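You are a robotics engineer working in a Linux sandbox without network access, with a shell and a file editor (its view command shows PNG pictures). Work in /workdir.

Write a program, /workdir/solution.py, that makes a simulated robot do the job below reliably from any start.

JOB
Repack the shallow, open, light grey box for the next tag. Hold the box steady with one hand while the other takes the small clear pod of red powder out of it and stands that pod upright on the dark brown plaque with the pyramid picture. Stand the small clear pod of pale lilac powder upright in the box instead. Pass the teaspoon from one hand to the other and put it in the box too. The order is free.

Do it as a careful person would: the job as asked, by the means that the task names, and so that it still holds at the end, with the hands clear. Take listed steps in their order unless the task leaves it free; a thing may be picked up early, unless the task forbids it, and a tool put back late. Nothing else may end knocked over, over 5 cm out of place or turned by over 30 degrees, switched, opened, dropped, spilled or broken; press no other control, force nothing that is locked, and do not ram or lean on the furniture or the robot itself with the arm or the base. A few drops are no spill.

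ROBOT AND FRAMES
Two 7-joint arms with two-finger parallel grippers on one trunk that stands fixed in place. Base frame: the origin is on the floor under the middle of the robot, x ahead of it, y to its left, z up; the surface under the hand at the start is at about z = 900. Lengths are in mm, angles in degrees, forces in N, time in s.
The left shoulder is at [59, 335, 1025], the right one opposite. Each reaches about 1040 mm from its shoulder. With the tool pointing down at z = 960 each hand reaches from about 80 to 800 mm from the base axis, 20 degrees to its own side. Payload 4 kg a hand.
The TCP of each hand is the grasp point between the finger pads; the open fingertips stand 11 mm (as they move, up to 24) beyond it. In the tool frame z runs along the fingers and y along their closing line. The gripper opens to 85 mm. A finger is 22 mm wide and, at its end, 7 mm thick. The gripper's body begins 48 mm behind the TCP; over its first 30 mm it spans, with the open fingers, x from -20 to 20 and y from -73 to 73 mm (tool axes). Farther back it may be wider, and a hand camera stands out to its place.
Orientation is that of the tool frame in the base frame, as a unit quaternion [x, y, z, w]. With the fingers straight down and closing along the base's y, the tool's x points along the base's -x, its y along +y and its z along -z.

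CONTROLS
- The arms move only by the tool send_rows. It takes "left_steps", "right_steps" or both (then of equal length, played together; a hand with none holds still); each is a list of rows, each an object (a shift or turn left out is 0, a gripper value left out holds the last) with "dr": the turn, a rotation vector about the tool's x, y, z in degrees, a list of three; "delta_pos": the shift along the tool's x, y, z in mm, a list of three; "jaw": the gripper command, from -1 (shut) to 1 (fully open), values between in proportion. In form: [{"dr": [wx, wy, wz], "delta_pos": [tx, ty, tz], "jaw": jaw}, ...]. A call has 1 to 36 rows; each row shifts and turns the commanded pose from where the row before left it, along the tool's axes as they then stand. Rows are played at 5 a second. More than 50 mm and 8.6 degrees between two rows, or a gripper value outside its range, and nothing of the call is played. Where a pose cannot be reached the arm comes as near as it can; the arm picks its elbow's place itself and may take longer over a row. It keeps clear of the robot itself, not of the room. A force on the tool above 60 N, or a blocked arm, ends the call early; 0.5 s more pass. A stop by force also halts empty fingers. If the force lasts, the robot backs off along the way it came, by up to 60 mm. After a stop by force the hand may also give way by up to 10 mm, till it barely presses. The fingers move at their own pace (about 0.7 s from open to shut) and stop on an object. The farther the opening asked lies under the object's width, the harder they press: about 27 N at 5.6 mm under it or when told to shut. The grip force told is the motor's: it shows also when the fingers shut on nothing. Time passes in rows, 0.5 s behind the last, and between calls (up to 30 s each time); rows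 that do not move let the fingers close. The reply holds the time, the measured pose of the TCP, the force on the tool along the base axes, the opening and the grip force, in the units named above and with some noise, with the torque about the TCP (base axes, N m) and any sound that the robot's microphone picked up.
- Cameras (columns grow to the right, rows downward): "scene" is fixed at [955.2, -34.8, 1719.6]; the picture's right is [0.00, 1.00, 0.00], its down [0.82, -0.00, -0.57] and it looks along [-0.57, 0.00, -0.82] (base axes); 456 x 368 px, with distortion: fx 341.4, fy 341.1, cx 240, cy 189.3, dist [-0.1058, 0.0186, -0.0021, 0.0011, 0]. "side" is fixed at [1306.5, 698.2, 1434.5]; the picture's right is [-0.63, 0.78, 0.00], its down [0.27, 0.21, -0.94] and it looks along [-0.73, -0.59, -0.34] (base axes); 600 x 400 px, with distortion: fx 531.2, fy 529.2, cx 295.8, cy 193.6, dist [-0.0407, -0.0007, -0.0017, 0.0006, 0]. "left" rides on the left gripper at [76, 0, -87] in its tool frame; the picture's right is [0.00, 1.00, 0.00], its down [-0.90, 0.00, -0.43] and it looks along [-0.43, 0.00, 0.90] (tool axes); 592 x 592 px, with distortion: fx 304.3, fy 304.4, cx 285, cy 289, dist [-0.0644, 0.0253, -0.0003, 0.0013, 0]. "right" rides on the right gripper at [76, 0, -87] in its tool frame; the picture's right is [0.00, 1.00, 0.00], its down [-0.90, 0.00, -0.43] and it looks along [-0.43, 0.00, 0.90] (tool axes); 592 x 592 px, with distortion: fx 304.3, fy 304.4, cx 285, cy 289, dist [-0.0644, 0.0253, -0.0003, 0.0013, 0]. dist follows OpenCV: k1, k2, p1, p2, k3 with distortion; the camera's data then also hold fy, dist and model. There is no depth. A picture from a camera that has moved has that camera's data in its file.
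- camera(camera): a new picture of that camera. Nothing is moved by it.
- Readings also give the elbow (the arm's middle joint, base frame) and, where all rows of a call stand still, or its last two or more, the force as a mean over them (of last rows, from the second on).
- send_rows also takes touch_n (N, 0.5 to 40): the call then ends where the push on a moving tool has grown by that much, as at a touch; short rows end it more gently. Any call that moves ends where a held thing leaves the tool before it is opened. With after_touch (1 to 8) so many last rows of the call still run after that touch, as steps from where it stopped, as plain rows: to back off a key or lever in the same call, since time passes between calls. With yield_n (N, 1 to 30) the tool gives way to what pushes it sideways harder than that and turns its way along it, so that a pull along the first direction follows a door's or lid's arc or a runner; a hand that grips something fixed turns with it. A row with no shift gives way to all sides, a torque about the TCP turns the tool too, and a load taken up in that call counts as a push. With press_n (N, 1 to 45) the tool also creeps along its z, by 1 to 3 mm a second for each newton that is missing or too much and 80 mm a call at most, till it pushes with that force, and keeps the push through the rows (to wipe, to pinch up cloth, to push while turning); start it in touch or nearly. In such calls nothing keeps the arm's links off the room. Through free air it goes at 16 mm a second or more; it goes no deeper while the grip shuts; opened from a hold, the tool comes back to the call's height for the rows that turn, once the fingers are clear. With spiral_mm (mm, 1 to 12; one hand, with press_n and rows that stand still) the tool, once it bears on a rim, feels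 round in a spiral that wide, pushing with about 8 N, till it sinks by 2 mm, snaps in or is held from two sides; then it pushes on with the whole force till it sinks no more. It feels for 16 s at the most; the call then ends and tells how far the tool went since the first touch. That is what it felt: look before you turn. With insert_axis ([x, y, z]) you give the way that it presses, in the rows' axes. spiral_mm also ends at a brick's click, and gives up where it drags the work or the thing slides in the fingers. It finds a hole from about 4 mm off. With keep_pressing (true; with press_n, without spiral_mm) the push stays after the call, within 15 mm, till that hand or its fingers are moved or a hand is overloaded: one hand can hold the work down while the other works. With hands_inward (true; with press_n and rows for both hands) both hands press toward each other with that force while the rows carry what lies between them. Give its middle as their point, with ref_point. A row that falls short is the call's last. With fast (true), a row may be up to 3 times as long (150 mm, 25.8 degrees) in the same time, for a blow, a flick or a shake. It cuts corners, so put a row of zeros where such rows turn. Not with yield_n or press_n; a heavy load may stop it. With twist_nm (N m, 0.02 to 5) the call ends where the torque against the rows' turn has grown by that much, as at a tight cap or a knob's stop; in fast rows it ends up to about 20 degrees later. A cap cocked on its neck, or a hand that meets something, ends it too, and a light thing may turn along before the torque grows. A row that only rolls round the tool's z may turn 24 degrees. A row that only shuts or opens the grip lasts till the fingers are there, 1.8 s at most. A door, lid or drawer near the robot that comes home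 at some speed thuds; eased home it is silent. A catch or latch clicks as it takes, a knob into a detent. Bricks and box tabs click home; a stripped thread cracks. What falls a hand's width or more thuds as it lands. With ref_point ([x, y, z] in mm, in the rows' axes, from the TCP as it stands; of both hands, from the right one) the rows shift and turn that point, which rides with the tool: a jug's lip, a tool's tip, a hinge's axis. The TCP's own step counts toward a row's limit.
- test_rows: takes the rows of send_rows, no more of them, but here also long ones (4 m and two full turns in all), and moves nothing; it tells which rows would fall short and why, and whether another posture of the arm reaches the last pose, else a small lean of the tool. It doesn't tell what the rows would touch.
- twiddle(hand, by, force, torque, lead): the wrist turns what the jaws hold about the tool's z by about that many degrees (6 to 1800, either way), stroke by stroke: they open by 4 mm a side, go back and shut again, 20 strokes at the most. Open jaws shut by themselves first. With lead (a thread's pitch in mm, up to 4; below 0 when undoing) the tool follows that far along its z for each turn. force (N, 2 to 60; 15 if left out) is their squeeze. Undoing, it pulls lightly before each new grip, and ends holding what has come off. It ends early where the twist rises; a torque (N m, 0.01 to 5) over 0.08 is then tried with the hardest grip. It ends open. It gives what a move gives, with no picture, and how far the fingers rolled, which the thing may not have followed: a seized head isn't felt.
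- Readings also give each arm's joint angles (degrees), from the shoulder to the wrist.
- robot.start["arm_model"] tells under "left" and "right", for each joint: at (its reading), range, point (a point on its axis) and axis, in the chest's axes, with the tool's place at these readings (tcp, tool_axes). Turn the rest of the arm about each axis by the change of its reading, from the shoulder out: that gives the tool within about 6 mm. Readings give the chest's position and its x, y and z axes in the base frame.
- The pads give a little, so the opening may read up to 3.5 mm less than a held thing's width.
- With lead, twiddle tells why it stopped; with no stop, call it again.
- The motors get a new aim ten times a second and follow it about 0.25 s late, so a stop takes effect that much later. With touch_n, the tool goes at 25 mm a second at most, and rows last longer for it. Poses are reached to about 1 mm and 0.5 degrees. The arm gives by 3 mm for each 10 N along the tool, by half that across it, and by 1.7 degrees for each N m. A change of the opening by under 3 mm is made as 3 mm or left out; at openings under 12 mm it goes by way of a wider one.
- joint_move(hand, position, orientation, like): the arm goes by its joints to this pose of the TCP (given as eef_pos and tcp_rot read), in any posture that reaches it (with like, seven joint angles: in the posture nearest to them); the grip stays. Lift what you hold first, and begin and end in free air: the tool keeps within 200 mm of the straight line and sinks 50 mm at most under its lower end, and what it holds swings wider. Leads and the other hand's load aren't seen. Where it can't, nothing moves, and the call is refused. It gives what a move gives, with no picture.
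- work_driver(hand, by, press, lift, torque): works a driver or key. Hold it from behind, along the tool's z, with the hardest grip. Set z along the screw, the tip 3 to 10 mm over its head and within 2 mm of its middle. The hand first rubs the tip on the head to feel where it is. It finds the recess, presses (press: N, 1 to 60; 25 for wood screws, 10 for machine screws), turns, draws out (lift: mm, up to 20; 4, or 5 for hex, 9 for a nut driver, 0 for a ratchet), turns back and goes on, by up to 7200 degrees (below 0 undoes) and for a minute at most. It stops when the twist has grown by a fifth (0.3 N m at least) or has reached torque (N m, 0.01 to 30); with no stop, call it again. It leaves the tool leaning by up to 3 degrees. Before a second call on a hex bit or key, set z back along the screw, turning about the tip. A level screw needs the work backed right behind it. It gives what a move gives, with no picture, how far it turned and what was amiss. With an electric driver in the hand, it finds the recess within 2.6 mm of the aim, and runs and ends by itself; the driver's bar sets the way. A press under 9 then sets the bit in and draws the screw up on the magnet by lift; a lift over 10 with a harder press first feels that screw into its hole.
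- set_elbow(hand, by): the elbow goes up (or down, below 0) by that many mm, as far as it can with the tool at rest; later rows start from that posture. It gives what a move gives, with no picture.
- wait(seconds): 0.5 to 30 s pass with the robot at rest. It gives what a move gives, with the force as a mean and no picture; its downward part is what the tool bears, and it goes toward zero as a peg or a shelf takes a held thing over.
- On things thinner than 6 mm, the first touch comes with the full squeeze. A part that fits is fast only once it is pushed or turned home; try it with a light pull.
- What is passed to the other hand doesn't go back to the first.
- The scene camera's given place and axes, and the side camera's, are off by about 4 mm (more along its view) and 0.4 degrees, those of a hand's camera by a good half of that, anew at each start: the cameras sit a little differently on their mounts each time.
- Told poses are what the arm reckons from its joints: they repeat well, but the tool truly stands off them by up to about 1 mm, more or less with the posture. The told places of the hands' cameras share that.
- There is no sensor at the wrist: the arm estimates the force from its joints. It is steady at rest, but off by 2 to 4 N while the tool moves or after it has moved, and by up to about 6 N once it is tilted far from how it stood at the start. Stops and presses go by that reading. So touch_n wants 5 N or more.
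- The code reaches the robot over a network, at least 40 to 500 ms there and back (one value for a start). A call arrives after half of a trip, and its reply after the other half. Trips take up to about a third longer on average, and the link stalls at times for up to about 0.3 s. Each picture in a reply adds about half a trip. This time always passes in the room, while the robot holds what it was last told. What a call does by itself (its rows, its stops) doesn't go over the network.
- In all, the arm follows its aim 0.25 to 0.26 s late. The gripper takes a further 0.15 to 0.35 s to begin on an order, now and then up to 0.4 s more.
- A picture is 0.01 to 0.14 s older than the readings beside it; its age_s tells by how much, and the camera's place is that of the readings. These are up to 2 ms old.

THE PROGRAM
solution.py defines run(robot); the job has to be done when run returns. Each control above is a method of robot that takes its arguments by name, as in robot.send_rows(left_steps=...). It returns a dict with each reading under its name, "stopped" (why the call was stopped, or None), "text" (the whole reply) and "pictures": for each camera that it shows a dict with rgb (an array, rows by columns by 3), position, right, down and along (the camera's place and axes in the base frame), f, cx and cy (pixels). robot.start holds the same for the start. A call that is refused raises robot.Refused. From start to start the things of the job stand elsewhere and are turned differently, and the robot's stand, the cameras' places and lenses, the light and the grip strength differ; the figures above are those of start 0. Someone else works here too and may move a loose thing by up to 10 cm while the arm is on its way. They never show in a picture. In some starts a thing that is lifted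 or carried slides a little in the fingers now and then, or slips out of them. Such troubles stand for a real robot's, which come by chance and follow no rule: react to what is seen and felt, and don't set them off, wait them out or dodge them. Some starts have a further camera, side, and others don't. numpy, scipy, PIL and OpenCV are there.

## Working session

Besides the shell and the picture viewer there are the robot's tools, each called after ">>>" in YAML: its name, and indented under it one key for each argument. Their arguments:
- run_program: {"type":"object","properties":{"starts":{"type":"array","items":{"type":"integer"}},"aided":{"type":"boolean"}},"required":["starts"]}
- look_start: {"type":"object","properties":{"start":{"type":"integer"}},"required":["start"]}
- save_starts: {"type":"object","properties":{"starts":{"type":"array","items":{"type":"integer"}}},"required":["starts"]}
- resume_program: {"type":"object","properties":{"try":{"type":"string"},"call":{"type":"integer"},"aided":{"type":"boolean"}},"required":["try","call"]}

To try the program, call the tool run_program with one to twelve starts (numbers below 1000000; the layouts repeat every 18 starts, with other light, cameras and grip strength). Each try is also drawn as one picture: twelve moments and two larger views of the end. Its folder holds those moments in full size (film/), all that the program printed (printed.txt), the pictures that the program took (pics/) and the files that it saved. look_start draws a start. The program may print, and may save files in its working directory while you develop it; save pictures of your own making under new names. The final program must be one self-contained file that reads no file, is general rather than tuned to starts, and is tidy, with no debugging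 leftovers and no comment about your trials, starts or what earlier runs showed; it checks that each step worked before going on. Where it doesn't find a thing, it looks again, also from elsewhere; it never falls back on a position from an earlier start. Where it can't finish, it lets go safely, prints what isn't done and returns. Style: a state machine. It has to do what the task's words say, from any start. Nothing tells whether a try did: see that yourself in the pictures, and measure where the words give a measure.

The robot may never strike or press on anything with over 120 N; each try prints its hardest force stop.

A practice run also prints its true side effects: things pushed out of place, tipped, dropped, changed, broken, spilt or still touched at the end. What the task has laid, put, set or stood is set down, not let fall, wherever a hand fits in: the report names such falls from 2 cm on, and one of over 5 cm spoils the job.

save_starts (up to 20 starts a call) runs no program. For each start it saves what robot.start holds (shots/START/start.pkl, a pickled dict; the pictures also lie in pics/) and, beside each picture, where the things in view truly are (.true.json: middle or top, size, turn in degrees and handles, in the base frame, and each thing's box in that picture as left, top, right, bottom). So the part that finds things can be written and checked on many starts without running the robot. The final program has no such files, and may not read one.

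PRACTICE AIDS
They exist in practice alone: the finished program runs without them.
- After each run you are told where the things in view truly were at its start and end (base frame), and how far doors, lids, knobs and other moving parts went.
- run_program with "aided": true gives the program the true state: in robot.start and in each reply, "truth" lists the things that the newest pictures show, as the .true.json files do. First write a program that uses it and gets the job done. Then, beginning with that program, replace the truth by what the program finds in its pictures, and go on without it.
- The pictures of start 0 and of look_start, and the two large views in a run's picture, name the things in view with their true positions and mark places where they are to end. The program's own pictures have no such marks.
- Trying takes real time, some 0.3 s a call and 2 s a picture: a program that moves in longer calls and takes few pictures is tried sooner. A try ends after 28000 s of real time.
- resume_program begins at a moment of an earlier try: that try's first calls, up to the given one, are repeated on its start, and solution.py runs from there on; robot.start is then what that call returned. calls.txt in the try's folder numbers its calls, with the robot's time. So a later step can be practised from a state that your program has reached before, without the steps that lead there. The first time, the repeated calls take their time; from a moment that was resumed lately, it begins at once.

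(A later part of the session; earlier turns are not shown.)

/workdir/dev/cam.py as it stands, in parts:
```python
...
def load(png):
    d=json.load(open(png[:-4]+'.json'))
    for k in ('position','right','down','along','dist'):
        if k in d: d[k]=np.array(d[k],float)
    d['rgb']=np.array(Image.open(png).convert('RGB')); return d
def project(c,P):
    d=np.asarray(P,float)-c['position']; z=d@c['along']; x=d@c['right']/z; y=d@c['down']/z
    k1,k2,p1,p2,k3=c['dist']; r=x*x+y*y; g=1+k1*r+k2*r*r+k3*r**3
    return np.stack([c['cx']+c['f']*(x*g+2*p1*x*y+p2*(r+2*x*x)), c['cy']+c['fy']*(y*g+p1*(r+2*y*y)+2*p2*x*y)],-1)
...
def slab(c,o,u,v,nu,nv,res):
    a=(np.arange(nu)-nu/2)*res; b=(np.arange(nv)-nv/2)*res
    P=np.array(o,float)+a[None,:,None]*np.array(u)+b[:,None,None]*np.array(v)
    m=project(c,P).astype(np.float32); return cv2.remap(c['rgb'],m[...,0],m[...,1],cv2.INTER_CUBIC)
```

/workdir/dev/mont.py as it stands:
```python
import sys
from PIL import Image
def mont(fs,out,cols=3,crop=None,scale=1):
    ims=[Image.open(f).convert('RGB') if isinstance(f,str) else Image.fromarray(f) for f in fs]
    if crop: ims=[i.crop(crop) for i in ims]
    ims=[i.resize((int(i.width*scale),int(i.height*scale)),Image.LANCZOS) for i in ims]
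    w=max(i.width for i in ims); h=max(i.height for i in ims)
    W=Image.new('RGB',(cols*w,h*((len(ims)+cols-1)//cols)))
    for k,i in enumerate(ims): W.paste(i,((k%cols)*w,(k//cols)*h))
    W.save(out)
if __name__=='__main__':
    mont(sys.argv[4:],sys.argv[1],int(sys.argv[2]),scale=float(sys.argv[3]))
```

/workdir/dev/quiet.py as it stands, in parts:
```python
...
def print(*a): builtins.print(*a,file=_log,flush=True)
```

>>> run_program:
  starts: [25,26,27,28,29,30,31,32]
  aided: true

```text
start 25: the program ran to its end; ended at 137 s after 83 calls; force stops 0; side effects: none; picture: runs/005_start25/film.png
truly, at the start (base frame, mm): powder tray middle [400.0, -160.0, 911.0], turned -90.0 degrees; red powder jar middle [400.0, -130.0, 918.0], turned -90.0 degrees; rust plaque middle [417.0, 182.0, 907.0], turned 86.0 degrees; lilac powder jar middle [765.0, -8.0, 914.0], turned 160.0 degrees; powder tray top [400.0, -160.0, 904.0], turned -90.0 degrees; teaspoon middle [349.0, -337.0, 907.0], turned 53.0 degrees; gear stencil middle [588.0, 68.0, 901.0], its own corners [[567.0, 195.0, 902.0], [547.0, -54.0, 900.0], [609.0, -59.0, 901.0], [629.0, 190.0, 902.0]], 100% lying open; red powder lid middle [400.0, -130.0, 929.0], turned -90.0 degrees; wave stencil middle [619.0, -46.0, 900.0], its own corners [[601.0, 10.0, 901.0], [597.0, -100.0, 900.0], [637.0, -101.0, 900.0], [641.0, 9.0, 901.0]], 100% lying open; word stencil middle [684.0, 96.0, 901.0], its own corners [[592.0, 179.0, 901.0], [599.0, 7.0, 900.0], [776.0, 14.0, 900.0], [770.0, 186.0, 901.0]], 100% lying open; blue art tile middle [688.0, -43.0, 902.0], turned -105.0 degrees; lilac powder lid middle [765.0, -8.0, 925.0], turned 160.0 degrees; wooden rubbing stick middle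 [595.0, 442.0, 902.0], turned -142.0 degrees; brown craft sheet middle [692.0, 388.0, 901.0], its own corners [[543.0, 589.0, 901.0], [542.0, 189.0, 901.0], [841.0, 188.0, 901.0], [842.0, 588.0, 901.0]], 100% lying open; frosted table mat middle [690.0, 391.0, 901.0], turned -90.0 degrees; long board middle [625.0, -230.0, 903.0], turned -90.0 degrees
truly, at the end (base frame, mm): powder tray middle [401.0, -162.0, 911.0], turned -90.0 degrees; red powder jar middle [417.0, 183.0, 928.0], turned -90.0 degrees; rust plaque middle [417.0, 182.0, 907.0], turned 86.0 degrees; lilac powder jar middle [424.0, -182.0, 918.0], turned 160.0 degrees; powder tray top [401.0, -162.0, 904.0], turned -90.0 degrees; teaspoon middle [375.0, -160.0, 911.0], turned -90.0 degrees; lilac powder lid middle [424.0, -182.0, 929.0], turned 160.0 degrees; heat tool switch middle [600.0, -475.0, 961.0], slid to 0.0 (shut 0.0, open 12.0); heat tool middle [565.0, -475.0, 928.0], turned -90.0 degrees; long board middle [625.0, -230.0, 903.0], turned -90.0 degrees; wave stencil middle [619.0, -46.0, 900.0], its own corners [[601.0, 10.0, 901.0], [597.0, -100.0, 900.0], [637.0, -101.0, 900.0], [641.0, 9.0, 901.0]], 100% lying open; gear stencil middle [588.0, 68.0, 901.0], its own corners [[567.0, 195.0, 902.0], [547.0, -54.0, 900.0], [609.0, -59.0, 901.0], [629.0, 190.0, 902.0]], 100% lying open; red powder lid middle [417.0, 183.0, 939.0], turned -90.0 degrees; blue art tile middle [688.0, -43.0, 902.0], turned -105.0 degrees; remedy word stamp middle [720.0, -218.0, 912.0], turned -103.0 degrees; cream mount board middle [745.0, -345.0, 901.0], turned -86.0 degrees
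truly, parts that move: heat tool switch slides from 0 (shut) to 12 (open) mm: 0 at the start, 0 to 0 on the way, 0 at the end

start 26: the program ran to its end; ended at 148 s after 83 calls; force stops 0; side effects: none; picture: runs/005_start26/film.png
truly, at the start (base frame, mm): powder tray middle [500.0, -110.0, 911.0], turned -90.0 degrees; red powder jar middle [500.0, -80.0, 918.0], turned -90.0 degrees; rust plaque middle [509.0, 192.0, 907.0], turned 97.0 degrees; lilac powder jar middle [865.0, 42.0, 914.0], turned 160.0 degrees; powder tray top [500.0, -110.0, 904.0], turned -90.0 degrees; teaspoon middle [567.0, -278.0, 907.0], turned 29.0 degrees; red powder lid middle [500.0, -80.0, 929.0], turned -90.0 degrees; gear stencil middle [688.0, 118.0, 901.0], its own corners [[667.0, 245.0, 902.0], [647.0, -4.0, 900.0], [709.0, -9.0, 901.0], [729.0, 240.0, 902.0]], 100% lying open; wave stencil middle [719.0, 4.0, 900.0], its own corners [[701.0, 60.0, 901.0], [697.0, -50.0, 900.0], [737.0, -51.0, 900.0], [741.0, 59.0, 901.0]], 100% lying open; heat tool middle [665.0, -425.0, 928.0], turned -90.0 degrees; long board middle [725.0, -180.0, 903.0], turned -90.0 degrees; heat tool switch middle [700.0, -425.0, 961.0], slid to 0.0 (shut 0.0, open 12.0); word stencil middle [784.0, 146.0, 901.0], its own corners [[692.0, 229.0, 901.0], [698.0, 57.0, 900.0], [876.0, 64.0, 900.0], [870.0, 236.0, 901.0]], 100% lying open; blue art tile middle [788.0, 7.0, 902.0], turned -105.0 degrees
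truly, at the end (base frame, mm): powder tray middle [500.0, -111.0, 911.0], turned -90.0 degrees; red powder jar middle [510.0, 193.0, 928.0], turned -90.0 degrees; rust plaque middle [509.0, 192.0, 907.0], turned 97.0 degrees; lilac powder jar middle [523.0, -131.0, 918.0], turned 160.0 degrees; powder tray top [500.0, -111.0, 904.0], turned -90.0 degrees; teaspoon middle [550.0, -341.0, 907.0], turned 33.0 degrees; lilac powder lid middle [523.0, -131.0, 929.0], turned 160.0 degrees; long board middle [725.0, -180.0, 903.0], turned -90.0 degrees; red powder lid middle [510.0, 193.0, 939.0], turned -90.0 degrees; heat tool middle [665.0, -425.0, 928.0], turned -90.0 degrees; wave stencil middle [719.0, 4.0, 900.0], its own corners [[701.0, 60.0, 901.0], [697.0, -50.0, 900.0], [737.0, -51.0, 900.0], [741.0, 59.0, 901.0]], 100% lying open; heat tool switch middle [700.0, -425.0, 961.0], slid to 0.0 (shut 0.0, open 12.0); gear stencil middle [688.0, 118.0, 901.0], its own corners [[667.0, 245.0, 902.0], [647.0, -4.0, 900.0], [709.0, -9.0, 901.0], [729.0, 240.0, 902.0]], 100% lying open; blue art tile middle [788.0, 7.0, 902.0], turned -105.0 degrees; remedy word stamp middle [820.0, -168.0, 912.0], turned -103.0 degrees; curious word stamp middle [870.0, -150.0, 912.0], turned -81.0 degrees
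truly, parts that move: heat tool switch slides from 0 (shut) to 12 (open) mm: 0 at the start, 0 to 0 on the way, 0 at the end

start 27: the program ran to its end; ended at 144 s after 83 calls; force stops 0; side effects: none; picture: runs/005_start27/film.png
truly, at the start (base frame, mm): powder tray middle [450.0, -110.0, 911.0], turned -90.0 degrees; red powder jar middle [450.0, -80.0, 918.0], turned -90.0 degrees; rust plaque middle [525.0, 94.0, 907.0], turned -91.0 degrees; lilac powder jar middle [815.0, 42.0, 914.0], turned 160.0 degrees; powder tray top [450.0, -110.0, 904.0], turned -90.0 degrees; teaspoon middle [367.0, -370.0, 907.0], turned 143.0 degrees; red powder lid middle [450.0, -80.0, 929.0], turned -90.0 degrees; long board middle [675.0, -180.0, 903.0], turned -90.0 degrees; heat tool switch middle [650.0, -425.0, 961.0], slid to 0.0 (shut 0.0, open 12.0); heat tool middle [615.0, -425.0, 928.0], turned -90.0 degrees; gear stencil middle [638.0, 118.0, 901.0], its own corners [[617.0, 245.0, 902.0], [597.0, -4.0, 900.0], [659.0, -9.0, 901.0], [679.0, 240.0, 902.0]], 100% lying open; wave stencil middle [669.0, 4.0, 900.0], its own corners [[651.0, 60.0, 901.0], [647.0, -50.0, 900.0], [687.0, -51.0, 900.0], [691.0, 59.0, 901.0]], 100% lying open; remedy word stamp middle [770.0, -168.0, 912.0], turned -103.0 degrees
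truly, at the end (base frame, mm): powder tray middle [450.0, -111.0, 911.0], turned -90.0 degrees; red powder jar middle [527.0, 94.0, 928.0], turned -90.0 degrees; rust plaque middle [525.0, 94.0, 907.0], turned -91.0 degrees; lilac powder jar middle [471.0, -132.0, 918.0], turned 160.0 degrees; powder tray top [450.0, -111.0, 904.0], turned -90.0 degrees; teaspoon middle [423.0, -113.0, 911.0], turned -90.0 degrees; lilac powder lid middle [471.0, -132.0, 929.0], turned 160.0 degrees; red powder lid middle [527.0, 94.0, 939.0], turned -90.0 degrees; heat tool middle [615.0, -425.0, 928.0], turned -90.0 degrees; heat tool switch middle [650.0, -425.0, 961.0], slid to 0.0 (shut 0.0, open 12.0); long board middle [675.0, -180.0, 903.0], turned -90.0 degrees; wave stencil middle [669.0, 4.0, 900.0], its own corners [[651.0, 60.0, 901.0], [647.0, -50.0, 900.0], [687.0, -51.0, 900.0], [691.0, 59.0, 901.0]], 100% lying open; gear stencil middle [638.0, 118.0, 901.0], its own corners [[617.0, 245.0, 902.0], [597.0, -4.0, 900.0], [659.0, -9.0, 901.0], [679.0, 240.0, 902.0]], 100% lying open; blue art tile middle [738.0, 7.0, 902.0], turned -105.0 degrees; remedy word stamp middle [770.0, -168.0, 912.0], turned -103.0 degrees; cream mount board middle [795.0, -295.0, 901.0], turned -86.0 degrees
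truly, parts that move: heat tool switch slides from 0 (shut) to 12 (open) mm: 0 at the start, 0 to 0 on the way, 0 at the end

start 28: the program ran to its end; ended at 131 s after 83 calls; force stops 0; side effects: none; picture: runs/005_start28/film.png
truly, at the start (base frame, mm): powder tray middle [400.0, -110.0, 911.0], turned -90.0 degrees; red powder jar middle [400.0, -80.0, 918.0], turned -90.0 degrees; rust plaque middle [403.0, 189.0, 907.0], turned -71.0 degrees; lilac powder jar middle [765.0, 42.0, 914.0], turned 160.0 degrees; powder tray top [400.0, -110.0, 904.0], turned -90.0 degrees; teaspoon middle [533.0, -289.0, 907.0], turned -110.0 degrees; gear stencil middle [588.0, 118.0, 901.0], its own corners [[567.0, 245.0, 902.0], [547.0, -4.0, 900.0], [609.0, -9.0, 901.0], [629.0, 240.0, 902.0]], 100% lying open; red powder lid middle [400.0, -80.0, 929.0], turned -90.0 degrees; wave stencil middle [619.0, 4.0, 900.0], its own corners [[601.0, 60.0, 901.0], [597.0, -50.0, 900.0], [637.0, -51.0, 900.0], [641.0, 59.0, 901.0]], 100% lying open; word stencil middle [684.0, 146.0, 901.0], its own corners [[592.0, 229.0, 901.0], [599.0, 57.0, 900.0], [776.0, 64.0, 900.0], [770.0, 236.0, 901.0]], 100% lying open; blue art tile middle [688.0, 7.0, 902.0], turned -105.0 degrees; lilac powder lid middle [765.0, 42.0, 925.0], turned 160.0 degrees; long board middle [625.0, -180.0, 903.0], turned -90.0 degrees; wooden rubbing stick middle [595.0, 492.0, 902.0], turned -142.0 degrees
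truly, at the end (base frame, mm): powder tray middle [395.0, -109.0, 911.0], turned -88.0 degrees; red powder jar middle [404.0, 188.0, 928.0], turned -90.0 degrees; rust plaque middle [403.0, 189.0, 907.0], turned -71.0 degrees; lilac powder jar middle [417.0, -128.0, 918.0], turned 162.0 degrees; powder tray top [395.0, -109.0, 904.0], turned -88.0 degrees; teaspoon middle [369.0, -112.0, 911.0], turned -89.0 degrees; lilac powder lid middle [417.0, -128.0, 929.0], turned 162.0 degrees; heat tool middle [565.0, -425.0, 928.0], turned -90.0 degrees; heat tool switch middle [600.0, -425.0, 961.0], slid to 0.0 (shut 0.0, open 12.0); red powder lid middle [404.0, 188.0, 939.0], turned -90.0 degrees; long board middle [625.0, -180.0, 903.0], turned -90.0 degrees; wave stencil middle [619.0, 4.0, 900.0], its own corners [[601.0, 60.0, 901.0], [597.0, -50.0, 900.0], [637.0, -51.0, 900.0], [641.0, 59.0, 901.0]], 100% lying open; gear stencil middle [588.0, 118.0, 901.0], its own corners [[567.0, 245.0, 902.0], [547.0, -4.0, 900.0], [609.0, -9.0, 901.0], [629.0, 240.0, 902.0]], 100% lying open; blue art tile middle [688.0, 7.0, 902.0], turned -105.0 degrees; cream mount board middle [745.0, -295.0, 901.0], turned -86.0 degrees; remedy word stamp middle [720.0, -168.0, 912.0], turned -103.0 degrees
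truly, parts that move: heat tool switch slides from 0 (shut) to 12 (open) mm: 0 at the start, 0 to 0 on the way, 0 at the end

start 29: the program ran to its end; ended at 132 s after 83 calls; force stops 0; side effects: none; picture: runs/005_start29/film.png
truly, at the start (base frame, mm): powder tray middle [450.0, -110.0, 911.0], turned -90.0 degrees; red powder jar middle [450.0, -80.0, 918.0], turned -90.0 degrees; rust plaque middle [456.0, 305.0, 907.0], turned 18.0 degrees; lilac powder jar middle [815.0, 42.0, 914.0], turned 160.0 degrees; powder tray top [450.0, -110.0, 904.0], turned -90.0 degrees; teaspoon middle [497.0, -289.0, 907.0], turned -36.0 degrees; red powder lid middle [450.0, -80.0, 929.0], turned -90.0 degrees; long board middle [675.0, -180.0, 903.0], turned -90.0 degrees; heat tool switch middle [650.0, -425.0, 961.0], slid to 0.0 (shut 0.0, open 12.0); heat tool middle [615.0, -425.0, 928.0], turned -90.0 degrees; wave stencil middle [669.0, 4.0, 900.0], its own corners [[651.0, 60.0, 901.0], [647.0, -50.0, 900.0], [687.0, -51.0, 900.0], [691.0, 59.0, 901.0]], 100% lying open; remedy word stamp middle [770.0, -168.0, 912.0], turned -103.0 degrees; gear stencil middle [638.0, 118.0, 901.0], its own corners [[617.0, 245.0, 902.0], [597.0, -4.0, 900.0], [659.0, -9.0, 901.0], [679.0, 240.0, 902.0]], 100% lying open; blue art tile middle [738.0, 7.0, 902.0], turned -105.0 degrees
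truly, at the end (base frame, mm): powder tray middle [450.0, -111.0, 911.0], turned -90.0 degrees; red powder jar middle [456.0, 306.0, 928.0], turned -89.0 degrees; rust plaque middle [456.0, 305.0, 907.0], turned 18.0 degrees; lilac powder jar middle [472.0, -132.0, 918.0], turned 160.0 degrees; powder tray top [450.0, -111.0, 904.0], turned -90.0 degrees; teaspoon middle [421.0, -112.0, 911.0], turned -91.0 degrees; lilac powder lid middle [472.0, -132.0, 929.0], turned 160.0 degrees; heat tool middle [615.0, -425.0, 928.0], turned -90.0 degrees; heat tool switch middle [650.0, -425.0, 961.0], slid to 0.0 (shut 0.0, open 12.0); long board middle [675.0, -180.0, 903.0], turned -90.0 degrees; wave stencil middle [669.0, 4.0, 900.0], its own corners [[651.0, 60.0, 901.0], [647.0, -50.0, 900.0], [687.0, -51.0, 900.0], [691.0, 59.0, 901.0]], 100% lying open; gear stencil middle [638.0, 118.0, 901.0], its own corners [[617.0, 245.0, 902.0], [597.0, -4.0, 900.0], [659.0, -9.0, 901.0], [679.0, 240.0, 902.0]], 100% lying open; blue art tile middle [738.0, 7.0, 902.0], turned -105.0 degrees; remedy word stamp middle [770.0, -168.0, 912.0], turned -103.0 degrees; red powder lid middle [456.0, 306.0, 939.0], turned -89.0 degrees; cream mount board middle [795.0, -295.0, 901.0], turned -86.0 degrees
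truly, parts that move: heat tool switch slides from 0 (shut) to 12 (open) mm: 0 at the start, 0 to 0 on the way, 0 at the end

start 30: the program ran to its end; ended at 140 s after 83 calls; force stops 0; side effects: none; picture: runs/005_start30/film.png
truly, at the start (base frame, mm): powder tray middle [500.0, -110.0, 911.0], turned -90.0 degrees; red powder jar middle [500.0, -80.0, 918.0], turned -90.0 degrees; rust plaque middle [510.0, 120.0, 907.0], turned -105.0 degrees; lilac powder jar middle [865.0, 42.0, 914.0], turned 160.0 degrees; powder tray top [500.0, -110.0, 904.0], turned -90.0 degrees; teaspoon middle [657.0, -306.0, 907.0], turned 93.0 degrees; red powder lid middle [500.0, -80.0, 929.0], turned -90.0 degrees; gear stencil middle [688.0, 118.0, 901.0], its own corners [[667.0, 245.0, 902.0], [647.0, -4.0, 900.0], [709.0, -9.0, 901.0], [729.0, 240.0, 902.0]], 100% lying open; long board middle [725.0, -180.0, 903.0], turned -90.0 degrees; wave stencil middle [719.0, 4.0, 900.0], its own corners [[701.0, 60.0, 901.0], [697.0, -50.0, 900.0], [737.0, -51.0, 900.0], [741.0, 59.0, 901.0]], 100% lying open; heat tool middle [665.0, -425.0, 928.0], turned -90.0 degrees; heat tool switch middle [700.0, -425.0, 961.0], slid to 0.0 (shut 0.0, open 12.0); word stencil middle [784.0, 146.0, 901.0], its own corners [[692.0, 229.0, 901.0], [698.0, 57.0, 900.0], [876.0, 64.0, 900.0], [870.0, 236.0, 901.0]], 100% lying open
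truly, at the end (base frame, mm): powder tray middle [500.0, -111.0, 911.0], turned -90.0 degrees; red powder jar middle [511.0, 120.0, 928.0], turned -90.0 degrees; rust plaque middle [510.0, 120.0, 907.0], turned -105.0 degrees; lilac powder jar middle [523.0, -131.0, 918.0], turned 160.0 degrees; powder tray top [500.0, -111.0, 904.0], turned -90.0 degrees; teaspoon middle [474.0, -114.0, 911.0], turned -90.0 degrees; lilac powder lid middle [523.0, -131.0, 929.0], turned 160.0 degrees; red powder lid middle [511.0, 120.0, 939.0], turned -90.0 degrees; long board middle [725.0, -180.0, 903.0], turned -90.0 degrees; heat tool middle [665.0, -425.0, 928.0], turned -90.0 degrees; wave stencil middle [719.0, 4.0, 900.0], its own corners [[701.0, 60.0, 901.0], [697.0, -50.0, 900.0], [737.0, -51.0, 900.0], [741.0, 59.0, 901.0]], 100% lying open; heat tool switch middle [700.0, -425.0, 961.0], slid to 0.0 (shut 0.0, open 12.0); gear stencil middle [688.0, 118.0, 901.0], its own corners [[667.0, 245.0, 902.0], [647.0, -4.0, 900.0], [709.0, -9.0, 901.0], [729.0, 240.0, 902.0]], 100% lying open; blue art tile middle [788.0, 7.0, 902.0], turned -105.0 degrees; remedy word stamp middle [820.0, -168.0, 912.0], turned -103.0 degrees; curious word stamp middle [870.0, -150.0, 912.0], turned -81.0 degrees
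truly, parts that move: heat tool switch slides from 0 (shut) to 12 (open) mm: 0 at the start, 0 to 0 on the way, 0 at the end

start 31: the program ran to its end; ended at 126 s after 83 calls; force stops 0; side effects: none; picture: runs/005_start31/film.png
truly, at the start (base frame, mm): powder tray middle [400.0, -160.0, 911.0], turned -90.0 degrees; red powder jar middle [400.0, -130.0, 918.0], turned -90.0 degrees; rust plaque middle [442.0, 76.0, 907.0], turned -19.0 degrees; lilac powder jar middle [765.0, -8.0, 914.0], turned 160.0 degrees; powder tray top [400.0, -160.0, 904.0], turned -90.0 degrees; teaspoon middle [392.0, -404.0, 907.0], turned 88.0 degrees; gear stencil middle [588.0, 68.0, 901.0], its own corners [[567.0, 195.0, 902.0], [547.0, -54.0, 900.0], [609.0, -59.0, 901.0], [629.0, 190.0, 902.0]], 100% lying open; red powder lid middle [400.0, -130.0, 929.0], turned -90.0 degrees; word stencil middle [684.0, 96.0, 901.0], its own corners [[592.0, 179.0, 901.0], [598.0, 7.0, 900.0], [776.0, 14.0, 900.0], [770.0, 186.0, 901.0]], 100% lying open; wave stencil middle [619.0, -46.0, 900.0], its own corners [[601.0, 10.0, 901.0], [597.0, -100.0, 900.0], [637.0, -101.0, 900.0], [641.0, 9.0, 901.0]], 100% lying open; long board middle [625.0, -230.0, 903.0], turned -90.0 degrees; blue art tile middle [688.0, -43.0, 902.0], turned -105.0 degrees; heat tool switch middle [600.0, -475.0, 961.0], slid to 0.0 (shut 0.0, open 12.0); heat tool middle [565.0, -475.0, 928.0], turned -90.0 degrees; wooden rubbing stick middle [595.0, 443.0, 902.0], turned -142.0 degrees; lilac powder lid middle [765.0, -8.0, 925.0], turned 160.0 degrees
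truly, at the end (base frame, mm): powder tray middle [400.0, -161.0, 911.0], turned -90.0 degrees; red powder jar middle [442.0, 76.0, 928.0], turned -90.0 degrees; rust plaque middle [442.0, 76.0, 907.0], turned -19.0 degrees; lilac powder jar middle [421.0, -183.0, 918.0], turned 160.0 degrees; powder tray top [400.0, -161.0, 904.0], turned -90.0 degrees; teaspoon middle [374.0, -162.0, 911.0], turned -89.0 degrees; lilac powder lid middle [421.0, -183.0, 929.0], turned 160.0 degrees; heat tool switch middle [600.0, -475.0, 961.0], slid to 0.0 (shut 0.0, open 12.0); heat tool middle [565.0, -475.0, 928.0], turned -90.0 degrees; red powder lid middle [442.0, 76.0, 939.0], turned -90.0 degrees; long board middle [625.0, -230.0, 903.0], turned -90.0 degrees; wave stencil middle [619.0, -46.0, 900.0], its own corners [[601.0, 10.0, 901.0], [597.0, -100.0, 900.0], [637.0, -101.0, 900.0], [641.0, 9.0, 901.0]], 100% lying open; gear stencil middle [588.0, 68.0, 901.0], its own corners [[567.0, 195.0, 902.0], [547.0, -54.0, 900.0], [609.0, -59.0, 901.0], [629.0, 190.0, 902.0]], 100% lying open; blue art tile middle [688.0, -43.0, 902.0], turned -105.0 degrees; remedy word stamp middle [720.0, -218.0, 912.0], turned -103.0 degrees; cream mount board middle [745.0, -345.0, 901.0], turned -86.0 degrees
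truly, parts that move: heat tool switch slides from 0 (shut) to 12 (open) mm: 0 at the start, 0 to 0 on the way, 0 at the end

start 32: the program ran to its end; ended at 141 s after 83 calls; force stops 0; side effects: none; picture: runs/005_start32/film.png
truly, at the start (base frame, mm): powder tray middle [450.0, -110.0, 911.0], turned -90.0 degrees; red powder jar middle [450.0, -80.0, 918.0], turned -90.0 degrees; rust plaque middle [468.0, 114.0, 907.0], turned -93.0 degrees; lilac powder jar middle [815.0, 42.0, 914.0], turned 160.0 degrees; powder tray top [450.0, -110.0, 904.0], turned -90.0 degrees; teaspoon middle [504.0, -288.0, 907.0], turned -7.0 degrees; red powder lid middle [450.0, -80.0, 929.0], turned -90.0 degrees; gear stencil middle [638.0, 118.0, 901.0], its own corners [[617.0, 245.0, 902.0], [597.0, -4.0, 900.0], [659.0, -9.0, 901.0], [679.0, 240.0, 902.0]], 100% lying open; wave stencil middle [669.0, 4.0, 900.0], its own corners [[651.0, 60.0, 901.0], [647.0, -50.0, 900.0], [687.0, -51.0, 900.0], [691.0, 59.0, 901.0]], 100% lying open; word stencil middle [734.0, 146.0, 901.0], its own corners [[642.0, 229.0, 901.0], [649.0, 57.0, 900.0], [826.0, 64.0, 900.0], [820.0, 236.0, 901.0]], 100% lying open; blue art tile middle [738.0, 7.0, 902.0], turned -105.0 degrees; long board middle [675.0, -180.0, 903.0], turned -90.0 degrees; lilac powder lid middle [815.0, 42.0, 925.0], turned 160.0 degrees
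truly, at the end (base frame, mm): powder tray middle [449.0, -111.0, 911.0], turned -90.0 degrees; red powder jar middle [468.0, 113.0, 928.0], turned -90.0 degrees; rust plaque middle [468.0, 114.0, 907.0], turned -93.0 degrees; lilac powder jar middle [472.0, -132.0, 918.0], turned 160.0 degrees; powder tray top [449.0, -111.0, 904.0], turned -90.0 degrees; teaspoon middle [422.0, -112.0, 911.0], turned -90.0 degrees; lilac powder lid middle [472.0, -132.0, 929.0], turned 160.0 degrees; red powder lid middle [468.0, 113.0, 939.0], turned -90.0 degrees; heat tool middle [615.0, -425.0, 928.0], turned -90.0 degrees; heat tool switch middle [650.0, -425.0, 961.0], slid to 0.0 (shut 0.0, open 12.0); long board middle [675.0, -180.0, 903.0], turned -90.0 degrees; wave stencil middle [669.0, 4.0, 900.0], its own corners [[651.0, 60.0, 901.0], [647.0, -50.0, 900.0], [687.0, -51.0, 900.0], [691.0, 59.0, 901.0]], 100% lying open; gear stencil middle [638.0, 118.0, 901.0], its own corners [[617.0, 245.0, 902.0], [597.0, -4.0, 900.0], [659.0, -9.0, 901.0], [679.0, 240.0, 902.0]], 100% lying open; blue art tile middle [738.0, 7.0, 902.0], turned -105.0 degrees; remedy word stamp middle [770.0, -168.0, 912.0], turned -103.0 degrees; cream mount board middle [795.0, -295.0, 901.0], turned -86.0 degrees
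truly, parts that move: heat tool switch slides from 0 (shut) to 12 (open) mm: 0 at the start, 0 to 0 on the way, 0 at the end
```

```bash
cd /workdir; grep -A22 "lildone" runs/005_start26/log.txt | sed -e "s/ j \[[^]]*\]//; s/elb \[[^]]*\]//" | cut -c1-130; echo; for s in 28; do echo == $s; grep -E "^   T|STOP" runs/005_start$s/log.txt | grep -v " T start" | cut -c1-80; done; for s in 25 27 29 30 31 32; do echo $s $(grep -E "^   T (redup|redover|lilup|lilover|spup|sppass|spin)" runs/005_start$s/log.txt | sed -e 's/.*, \([0-9]*\)\.0\] [^ ]* \(.*\)/\1:\2/'); done
```

```text
   T lildone lilac powder jar [524.0, -131.0, 918.0] 160.0 0
go left [ 420  200 1100] err [-0.2 -0.9  0.2] 0.1  F [-1.3, 4.0, -0.1] gap 30.4 0.0 t 98.0 []
go right [ 545.6 -289.9 1033.9] err [-0.2  1.6 -0.7] 0.6  F [-0.8, -0.5, 0.3] gap 85.1 0.1 t 102.2 []
go right [ 572.2 -275.1  976.8] err [-0.2 -0.3  0.1] 0.5  F [-0.6, -1.3, -0.7] gap 26.4 0.0 t 104.4 []
go right [ 572.2 -275.1  966.8] err [ 0.5 -0.2  0.5] 0.3  F [-0.5, -0.8, -0.5] gap 26.4 0.0 t 105.9 []
go right [ 572.2 -275.1  926.8] err [-0.1  0.6 -0.3] 0.4  F [0.4, -0.1, -0.1] gap 26.4 0.1 t 108.4 []
   T spat teaspoon [550.0, -341.0, 907.0] 33.0 0
jaw right 0 0.0 26.3 [1.1, 0.1, 0.2] 110.3
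go right [ 572.2 -275.1  966.8] err [ 0.5 -0.2  0.3] 0.2  F [0.2, 1.1, -1.1] gap 0.0 26.1 t 111.7 []
go right [370. -60. 970.] err [ 0.5  1.  -0.5] 0.3  F [-1.8, -0.2, 0.8] gap 0.0 26.6 t 117.7 []
go left [ 370.    32.7 1005.1] err [-0.8 -0.5 -0.9] 0.4  F [-0.1, 2.0, -1.1] gap 30.4 0.2 t 120.0 []
go left [ 3.700e+02 -8.000e-01  9.553e+02] err [0.4 0.6 0.3] 0.2  F [0.2, 1.6, 1.0] gap 30.4 0.1 t 123.6 []
jaw left 0 0.0 26.3 [0.3, 1.4, 1.0] 125.1
jaw right 30 29.9 0.1 [-1.7, -0.5, 0.6] 126.7
go right [ 370.  -80. 1030.] err [ 0.4 -0.9  0.3] 0.2  F [-0.5, -1.0, -0.4] gap 85.1 0.1 t 128.4 []
go right [ 400 -350 1100] err [ 0.  -0.5  0.4] 0.2  F [-0.8, 0.8, 0.3] gap 85.1 0.0 t 131.3 []
go left [473.  -63.  966.1] err [0.4 0.  0.4] 0.4  F [-0.4, 2.0, 0.5] gap 0.0 26.5 t 133.1 []
STOP stopped in row 20 (left hand): the force on the tool changed by as much as was asked; the commanded pose now lies on the row'
go left [473.  -63.  927.1] err [ 0.2 -0.7  2.4] 0.4  F [3.0, 2.8, 2.0] gap 0.0 26.4 t 138.7 []
jaw left 24 24.0 0.0 [3.7, 2.4, 1.9] 140.2
go left [ 473.2  -63.7 1029.5] err [0.1 0.3 0. ] 0.4  F [1.8, 1.3, -0.2] gap 24.0 0.0 t 142.3 []
go left [ 443.  -111.  1047.2] err [ 0.2  0.9 -0. ] 0.4  F [0.0, 1.4, 1.6] gap 85.1 0.0 t 147.2 []

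== 28
   T redup red powder jar [399.0, -82.0, 948.0] -90.0 1
   T redover red powder jar [404.0, 188.0, 947.0] -90.0 0
STOP stopped in row 12 (left hand): the force on the tool changed by as much as 
   T reddone red powder jar [404.0, 188.0, 928.0] -90.0 0
   T lilup lilac powder jar [764.0, 42.0, 945.0] 160.0 0
   T lilover lilac powder jar [420.0, -130.0, 943.0] 160.0 0
STOP stopped in row 16 (left hand): the force on the tool changed by as much as 
   T lildone lilac powder jar [421.0, -131.0, 918.0] 160.0 0
   T spup teaspoon [533.0, -289.0, 947.0] -111.0 0
   T sppass teaspoon [271.0, -53.0, 950.0] -91.0 0
   T passed teaspoon [270.0, -53.0, 949.0] -90.0 1
   T spin teaspoon [373.0, -114.0, 951.0] -90.0 10
   T end powder tray [395.0, -109.0, 911.0] -88.0 0
   T end lilac powder jar [417.0, -128.0, 918.0] 162.0 0
   T end teaspoon [369.0, -112.0, 911.0] -89.0 5
25 947:0 946:1 945:0 946:1 947:0 950:3 950:16
27 945:0 948:0 944:0 945:0 947:1 950:2 951:11
29 948:0 947:0 946:0 945:0 946:1 949:1 951:10
30 948:0 947:0 948:0 948:0 946:0 950:2 950:10
31 947:0 948:0 945:0 944:1 947:0 950:5 954:13
32 948:0 947:0 948:0 950:0 948:1 950:0 955:9
```

```bash
cd /workdir; tail -9 runs/005_start28/log.txt | sed -e "s/ j \[[^]]*\]//; s/elb \[[^]]*\]//" | cut -c1-130; python3 - <<'E'
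import sys,pickle,glob; sys.path.insert(0,'dev')
from mont import *
def im(d,tag):
    f=glob.glob(f'runs/{d}/*_{tag}.pkl')[0]; r=pickle.load(open(f,'rb')); return list(r['pictures'].values())[0]['rgb']
mont([im('005_start26','spover'),im('005_start26','spat'),im('005_start28','spin'),im('005_start28','end'),im('004_start18','end'),im('004_start21','spat')],'pics/m.png',3,scale=.8)
E
```

```text
go left [373.  -63.  966.1] err [ 0.2  0.  -0.9] 0.3  F [-0.9, 1.0, 3.5] gap 8.8 25.5 t 118.8 []
   T spin teaspoon [373.0, -114.0, 951.0] -90.0 10
go left [373.  -63.  927.1] err [0.7 0.3 3.5] 0.4  F [-1.8, -0.4, 5.2] gap 8.8 24.7 t 123.6 []
jaw left 24 24.1 0.0 [0.7, 1.2, 8.1] 124.9
go left [ 374.1  -62.7 1030.4] err [-0.9 -0.2 -2.3] 0.3  F [0.5, 2.0, 2.4] gap 24.1 0.1 t 126.2 []
go left [ 343.  -111.  1047.2] err [ 0.2 -0.8  0.7] 0.3  F [1.4, 2.2, 4.0] gap 85.0 0.0 t 131.0 []
   T end powder tray [395.0, -109.0, 911.0] -88.0 0
   T end lilac powder jar [417.0, -128.0, 918.0] 162.0 0
   T end teaspoon [369.0, -112.0, 911.0] -89.0 5
```

View /workdir/pics/m.png

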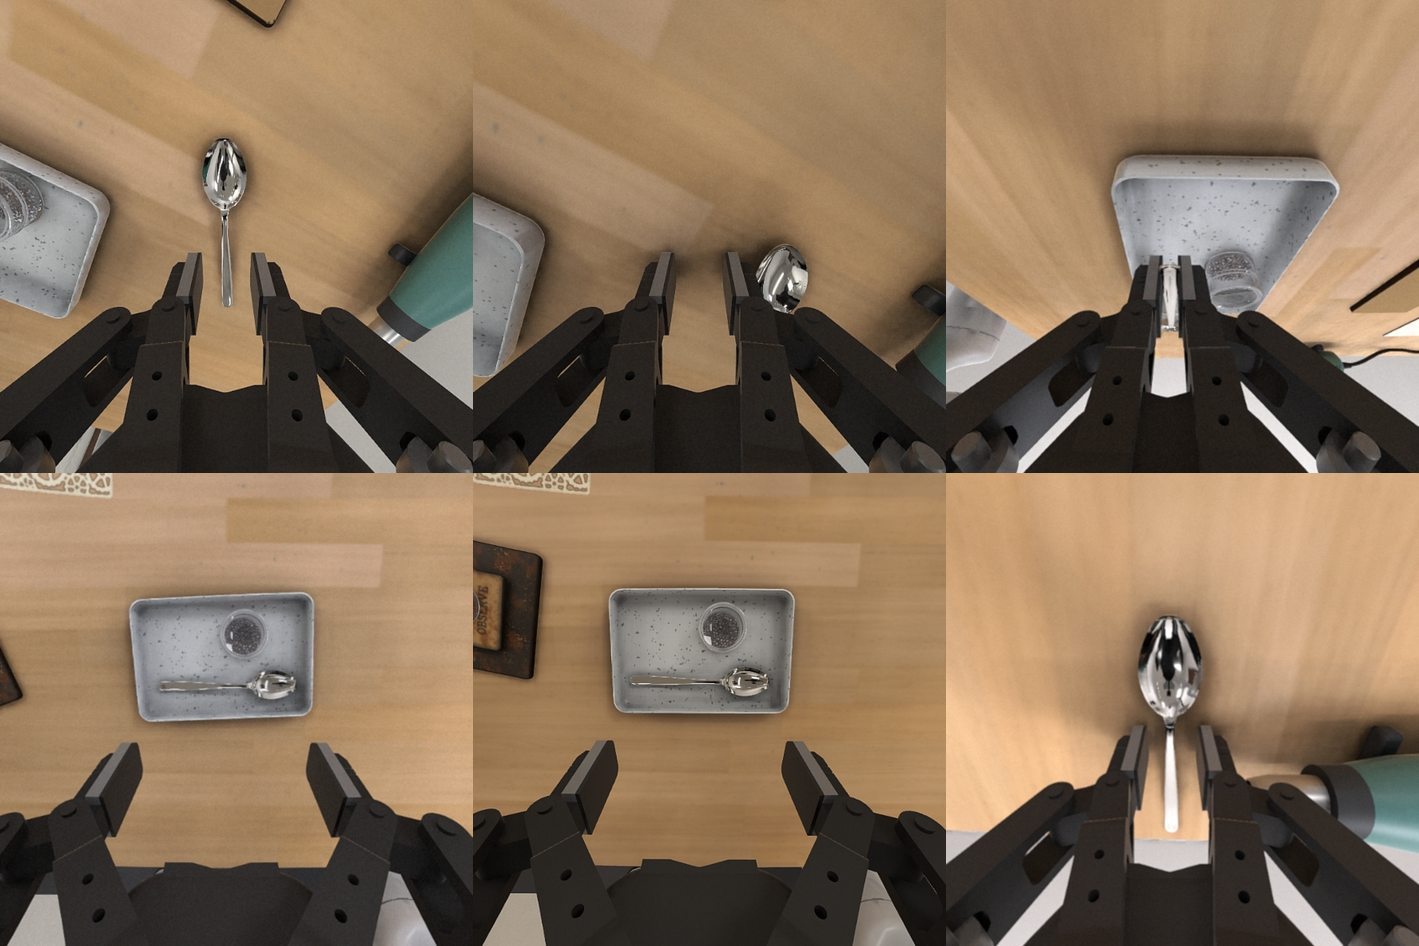

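```bash
cd /workdir; cat > dev/data.py <<'E'
import glob,pickle,os,re
import numpy as np
def items(tags,runs='runs/00[45]_*'):
    for d in sorted(glob.glob(runs)):
        for f in sorted(glob.glob(d+'/*.pkl')):
            tag=os.path.basename(f)[:-4].split('_',1)[1]
            if tags is None or tag in tags:
                r=pickle.load(open(f,'rb')); cam,p=list(r['pictures'].items())[0]
                yield d.split('/')[1]+':'+tag, cam, p, r
def truth(r,name):
    for t in r.get('truth',[]):
        if t['name']==name and 'centre' in t: return t
E
python3 - <<'E'
import sys; sys.path.insert(0,'dev')
from data import *; from cam import *; from mont import mont
def col(p,P,r=2):
    u,v=project(p,P).round().astype(int); return np.median(p['rgb'][v-r:v+r+1,u-r:u+r+1].reshape(-1,3),0)
def lc(c): c=c+4.; return np.array([np.log(c[0]/c[2]), np.log(c[1]/np.sqrt(c[0]*c[2])), np.log(c.mean())])
for n,cam,p,r in items(['tray']):
    t=np.array(truth(r,'powder tray')['centre'])
    x=p['rgb'][:320].reshape(-1,3)+4.; w=np.log(x[:,0]/x[:,2])
    print(n,'wood',lc(col(p,t+[90,0,-11],8)).round(2),'tray',lc(col(p,t+[0,-30,-7],8)).round(2),'red',lc(col(p,t+[0,30,5],6)).round(2),'w pct',np.percentile(w,[5,50,75,90]).round(2))
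ims=[]
for n,cam,p,r in items(['lil']):
    t=np.array(truth(r,'lilac powder jar')['centre'])
    ims.append(slab(p,t+[70,0,0],[0,-1,0],[-1,0,0],270,400,.65))
mont(ims,'pics/m.png',7)
E
```

```text
004_start18:tray wood [0.49 0.05 4.96] tray [0.01 0.02 5.2 ] red [ 0.39 -0.09  3.96] w pct [0.01 0.5  0.55 0.58]
004_start19:tray wood [ 0.46 -0.01  5.16] tray [ 0.03 -0.01  5.38] red [ 0.38 -0.14  4.18] w pct [0.02 0.48 0.54 0.58]
004_start20:tray wood [0.5  0.   5.12] tray [ 0.06 -0.02  5.37] red [ 0.42 -0.14  4.19] w pct [0.06 0.52 0.58 0.62]
004_start21:tray wood [ 0.4  -0.    5.21] tray [-0.03 -0.01  5.42] red [ 0.28 -0.14  4.21] w pct [-0.04  0.42  0.47  0.5 ]
004_start22:tray wood [0.42 0.   5.26] tray [-0.01 -0.01  5.47] red [ 0.32 -0.13  4.22] w pct [-0.01  0.44  0.5   0.54]
004_start23:tray wood [0.41 0.02 5.05] tray [-0.03  0.    5.28] red [ 0.32 -0.12  4.1 ] w pct [-0.04  0.43  0.48  0.51]
005_start25:tray wood [0.51 0.02 5.13] tray [0.06 0.   5.38] red [ 0.42 -0.12  4.17] w pct [0.05 0.53 0.59 0.62]
005_start26:tray wood [0.44 0.02 5.  ] tray [-0.03  0.    5.26] red [ 0.3  -0.09  4.06] w pct [-0.03  0.45  0.51  0.54]
005_start27:tray wood [0.43 0.01 5.25] tray [-0.01 -0.    5.48] red [ 0.3  -0.1   4.25] w pct [-0.01  0.45  0.51  0.56]
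005_start28:tray wood [ 0.52 -0.01  5.17] tray [ 0.07 -0.03  5.4 ] red [ 0.4  -0.15  4.17] w pct [0.07 0.53 0.59 0.63]
005_start29:tray wood [0.47 0.   5.32] tray [ 0.04 -0.02  5.52] red [ 0.37 -0.13  4.32] w pct [0.03 0.48 0.54 0.58]
005_start30:tray wood [0.48 0.01 5.12] tray [ 0.03 -0.01  5.34] red [ 0.37 -0.11  4.13] w pct [0.03 0.49 0.56 0.6 ]
005_start31:tray wood [0.5  0.02 5.04] tray [ 0.04 -0.01  5.28] red [ 0.36 -0.1   4.09] w pct [0.03 0.52 0.58 0.61]
005_start32:tray wood [0.51 0.03 5.12] tray [ 0.05 -0.    5.33] red [ 0.41 -0.11  4.13] w pct [0.05 0.53 0.59 0.63]
```

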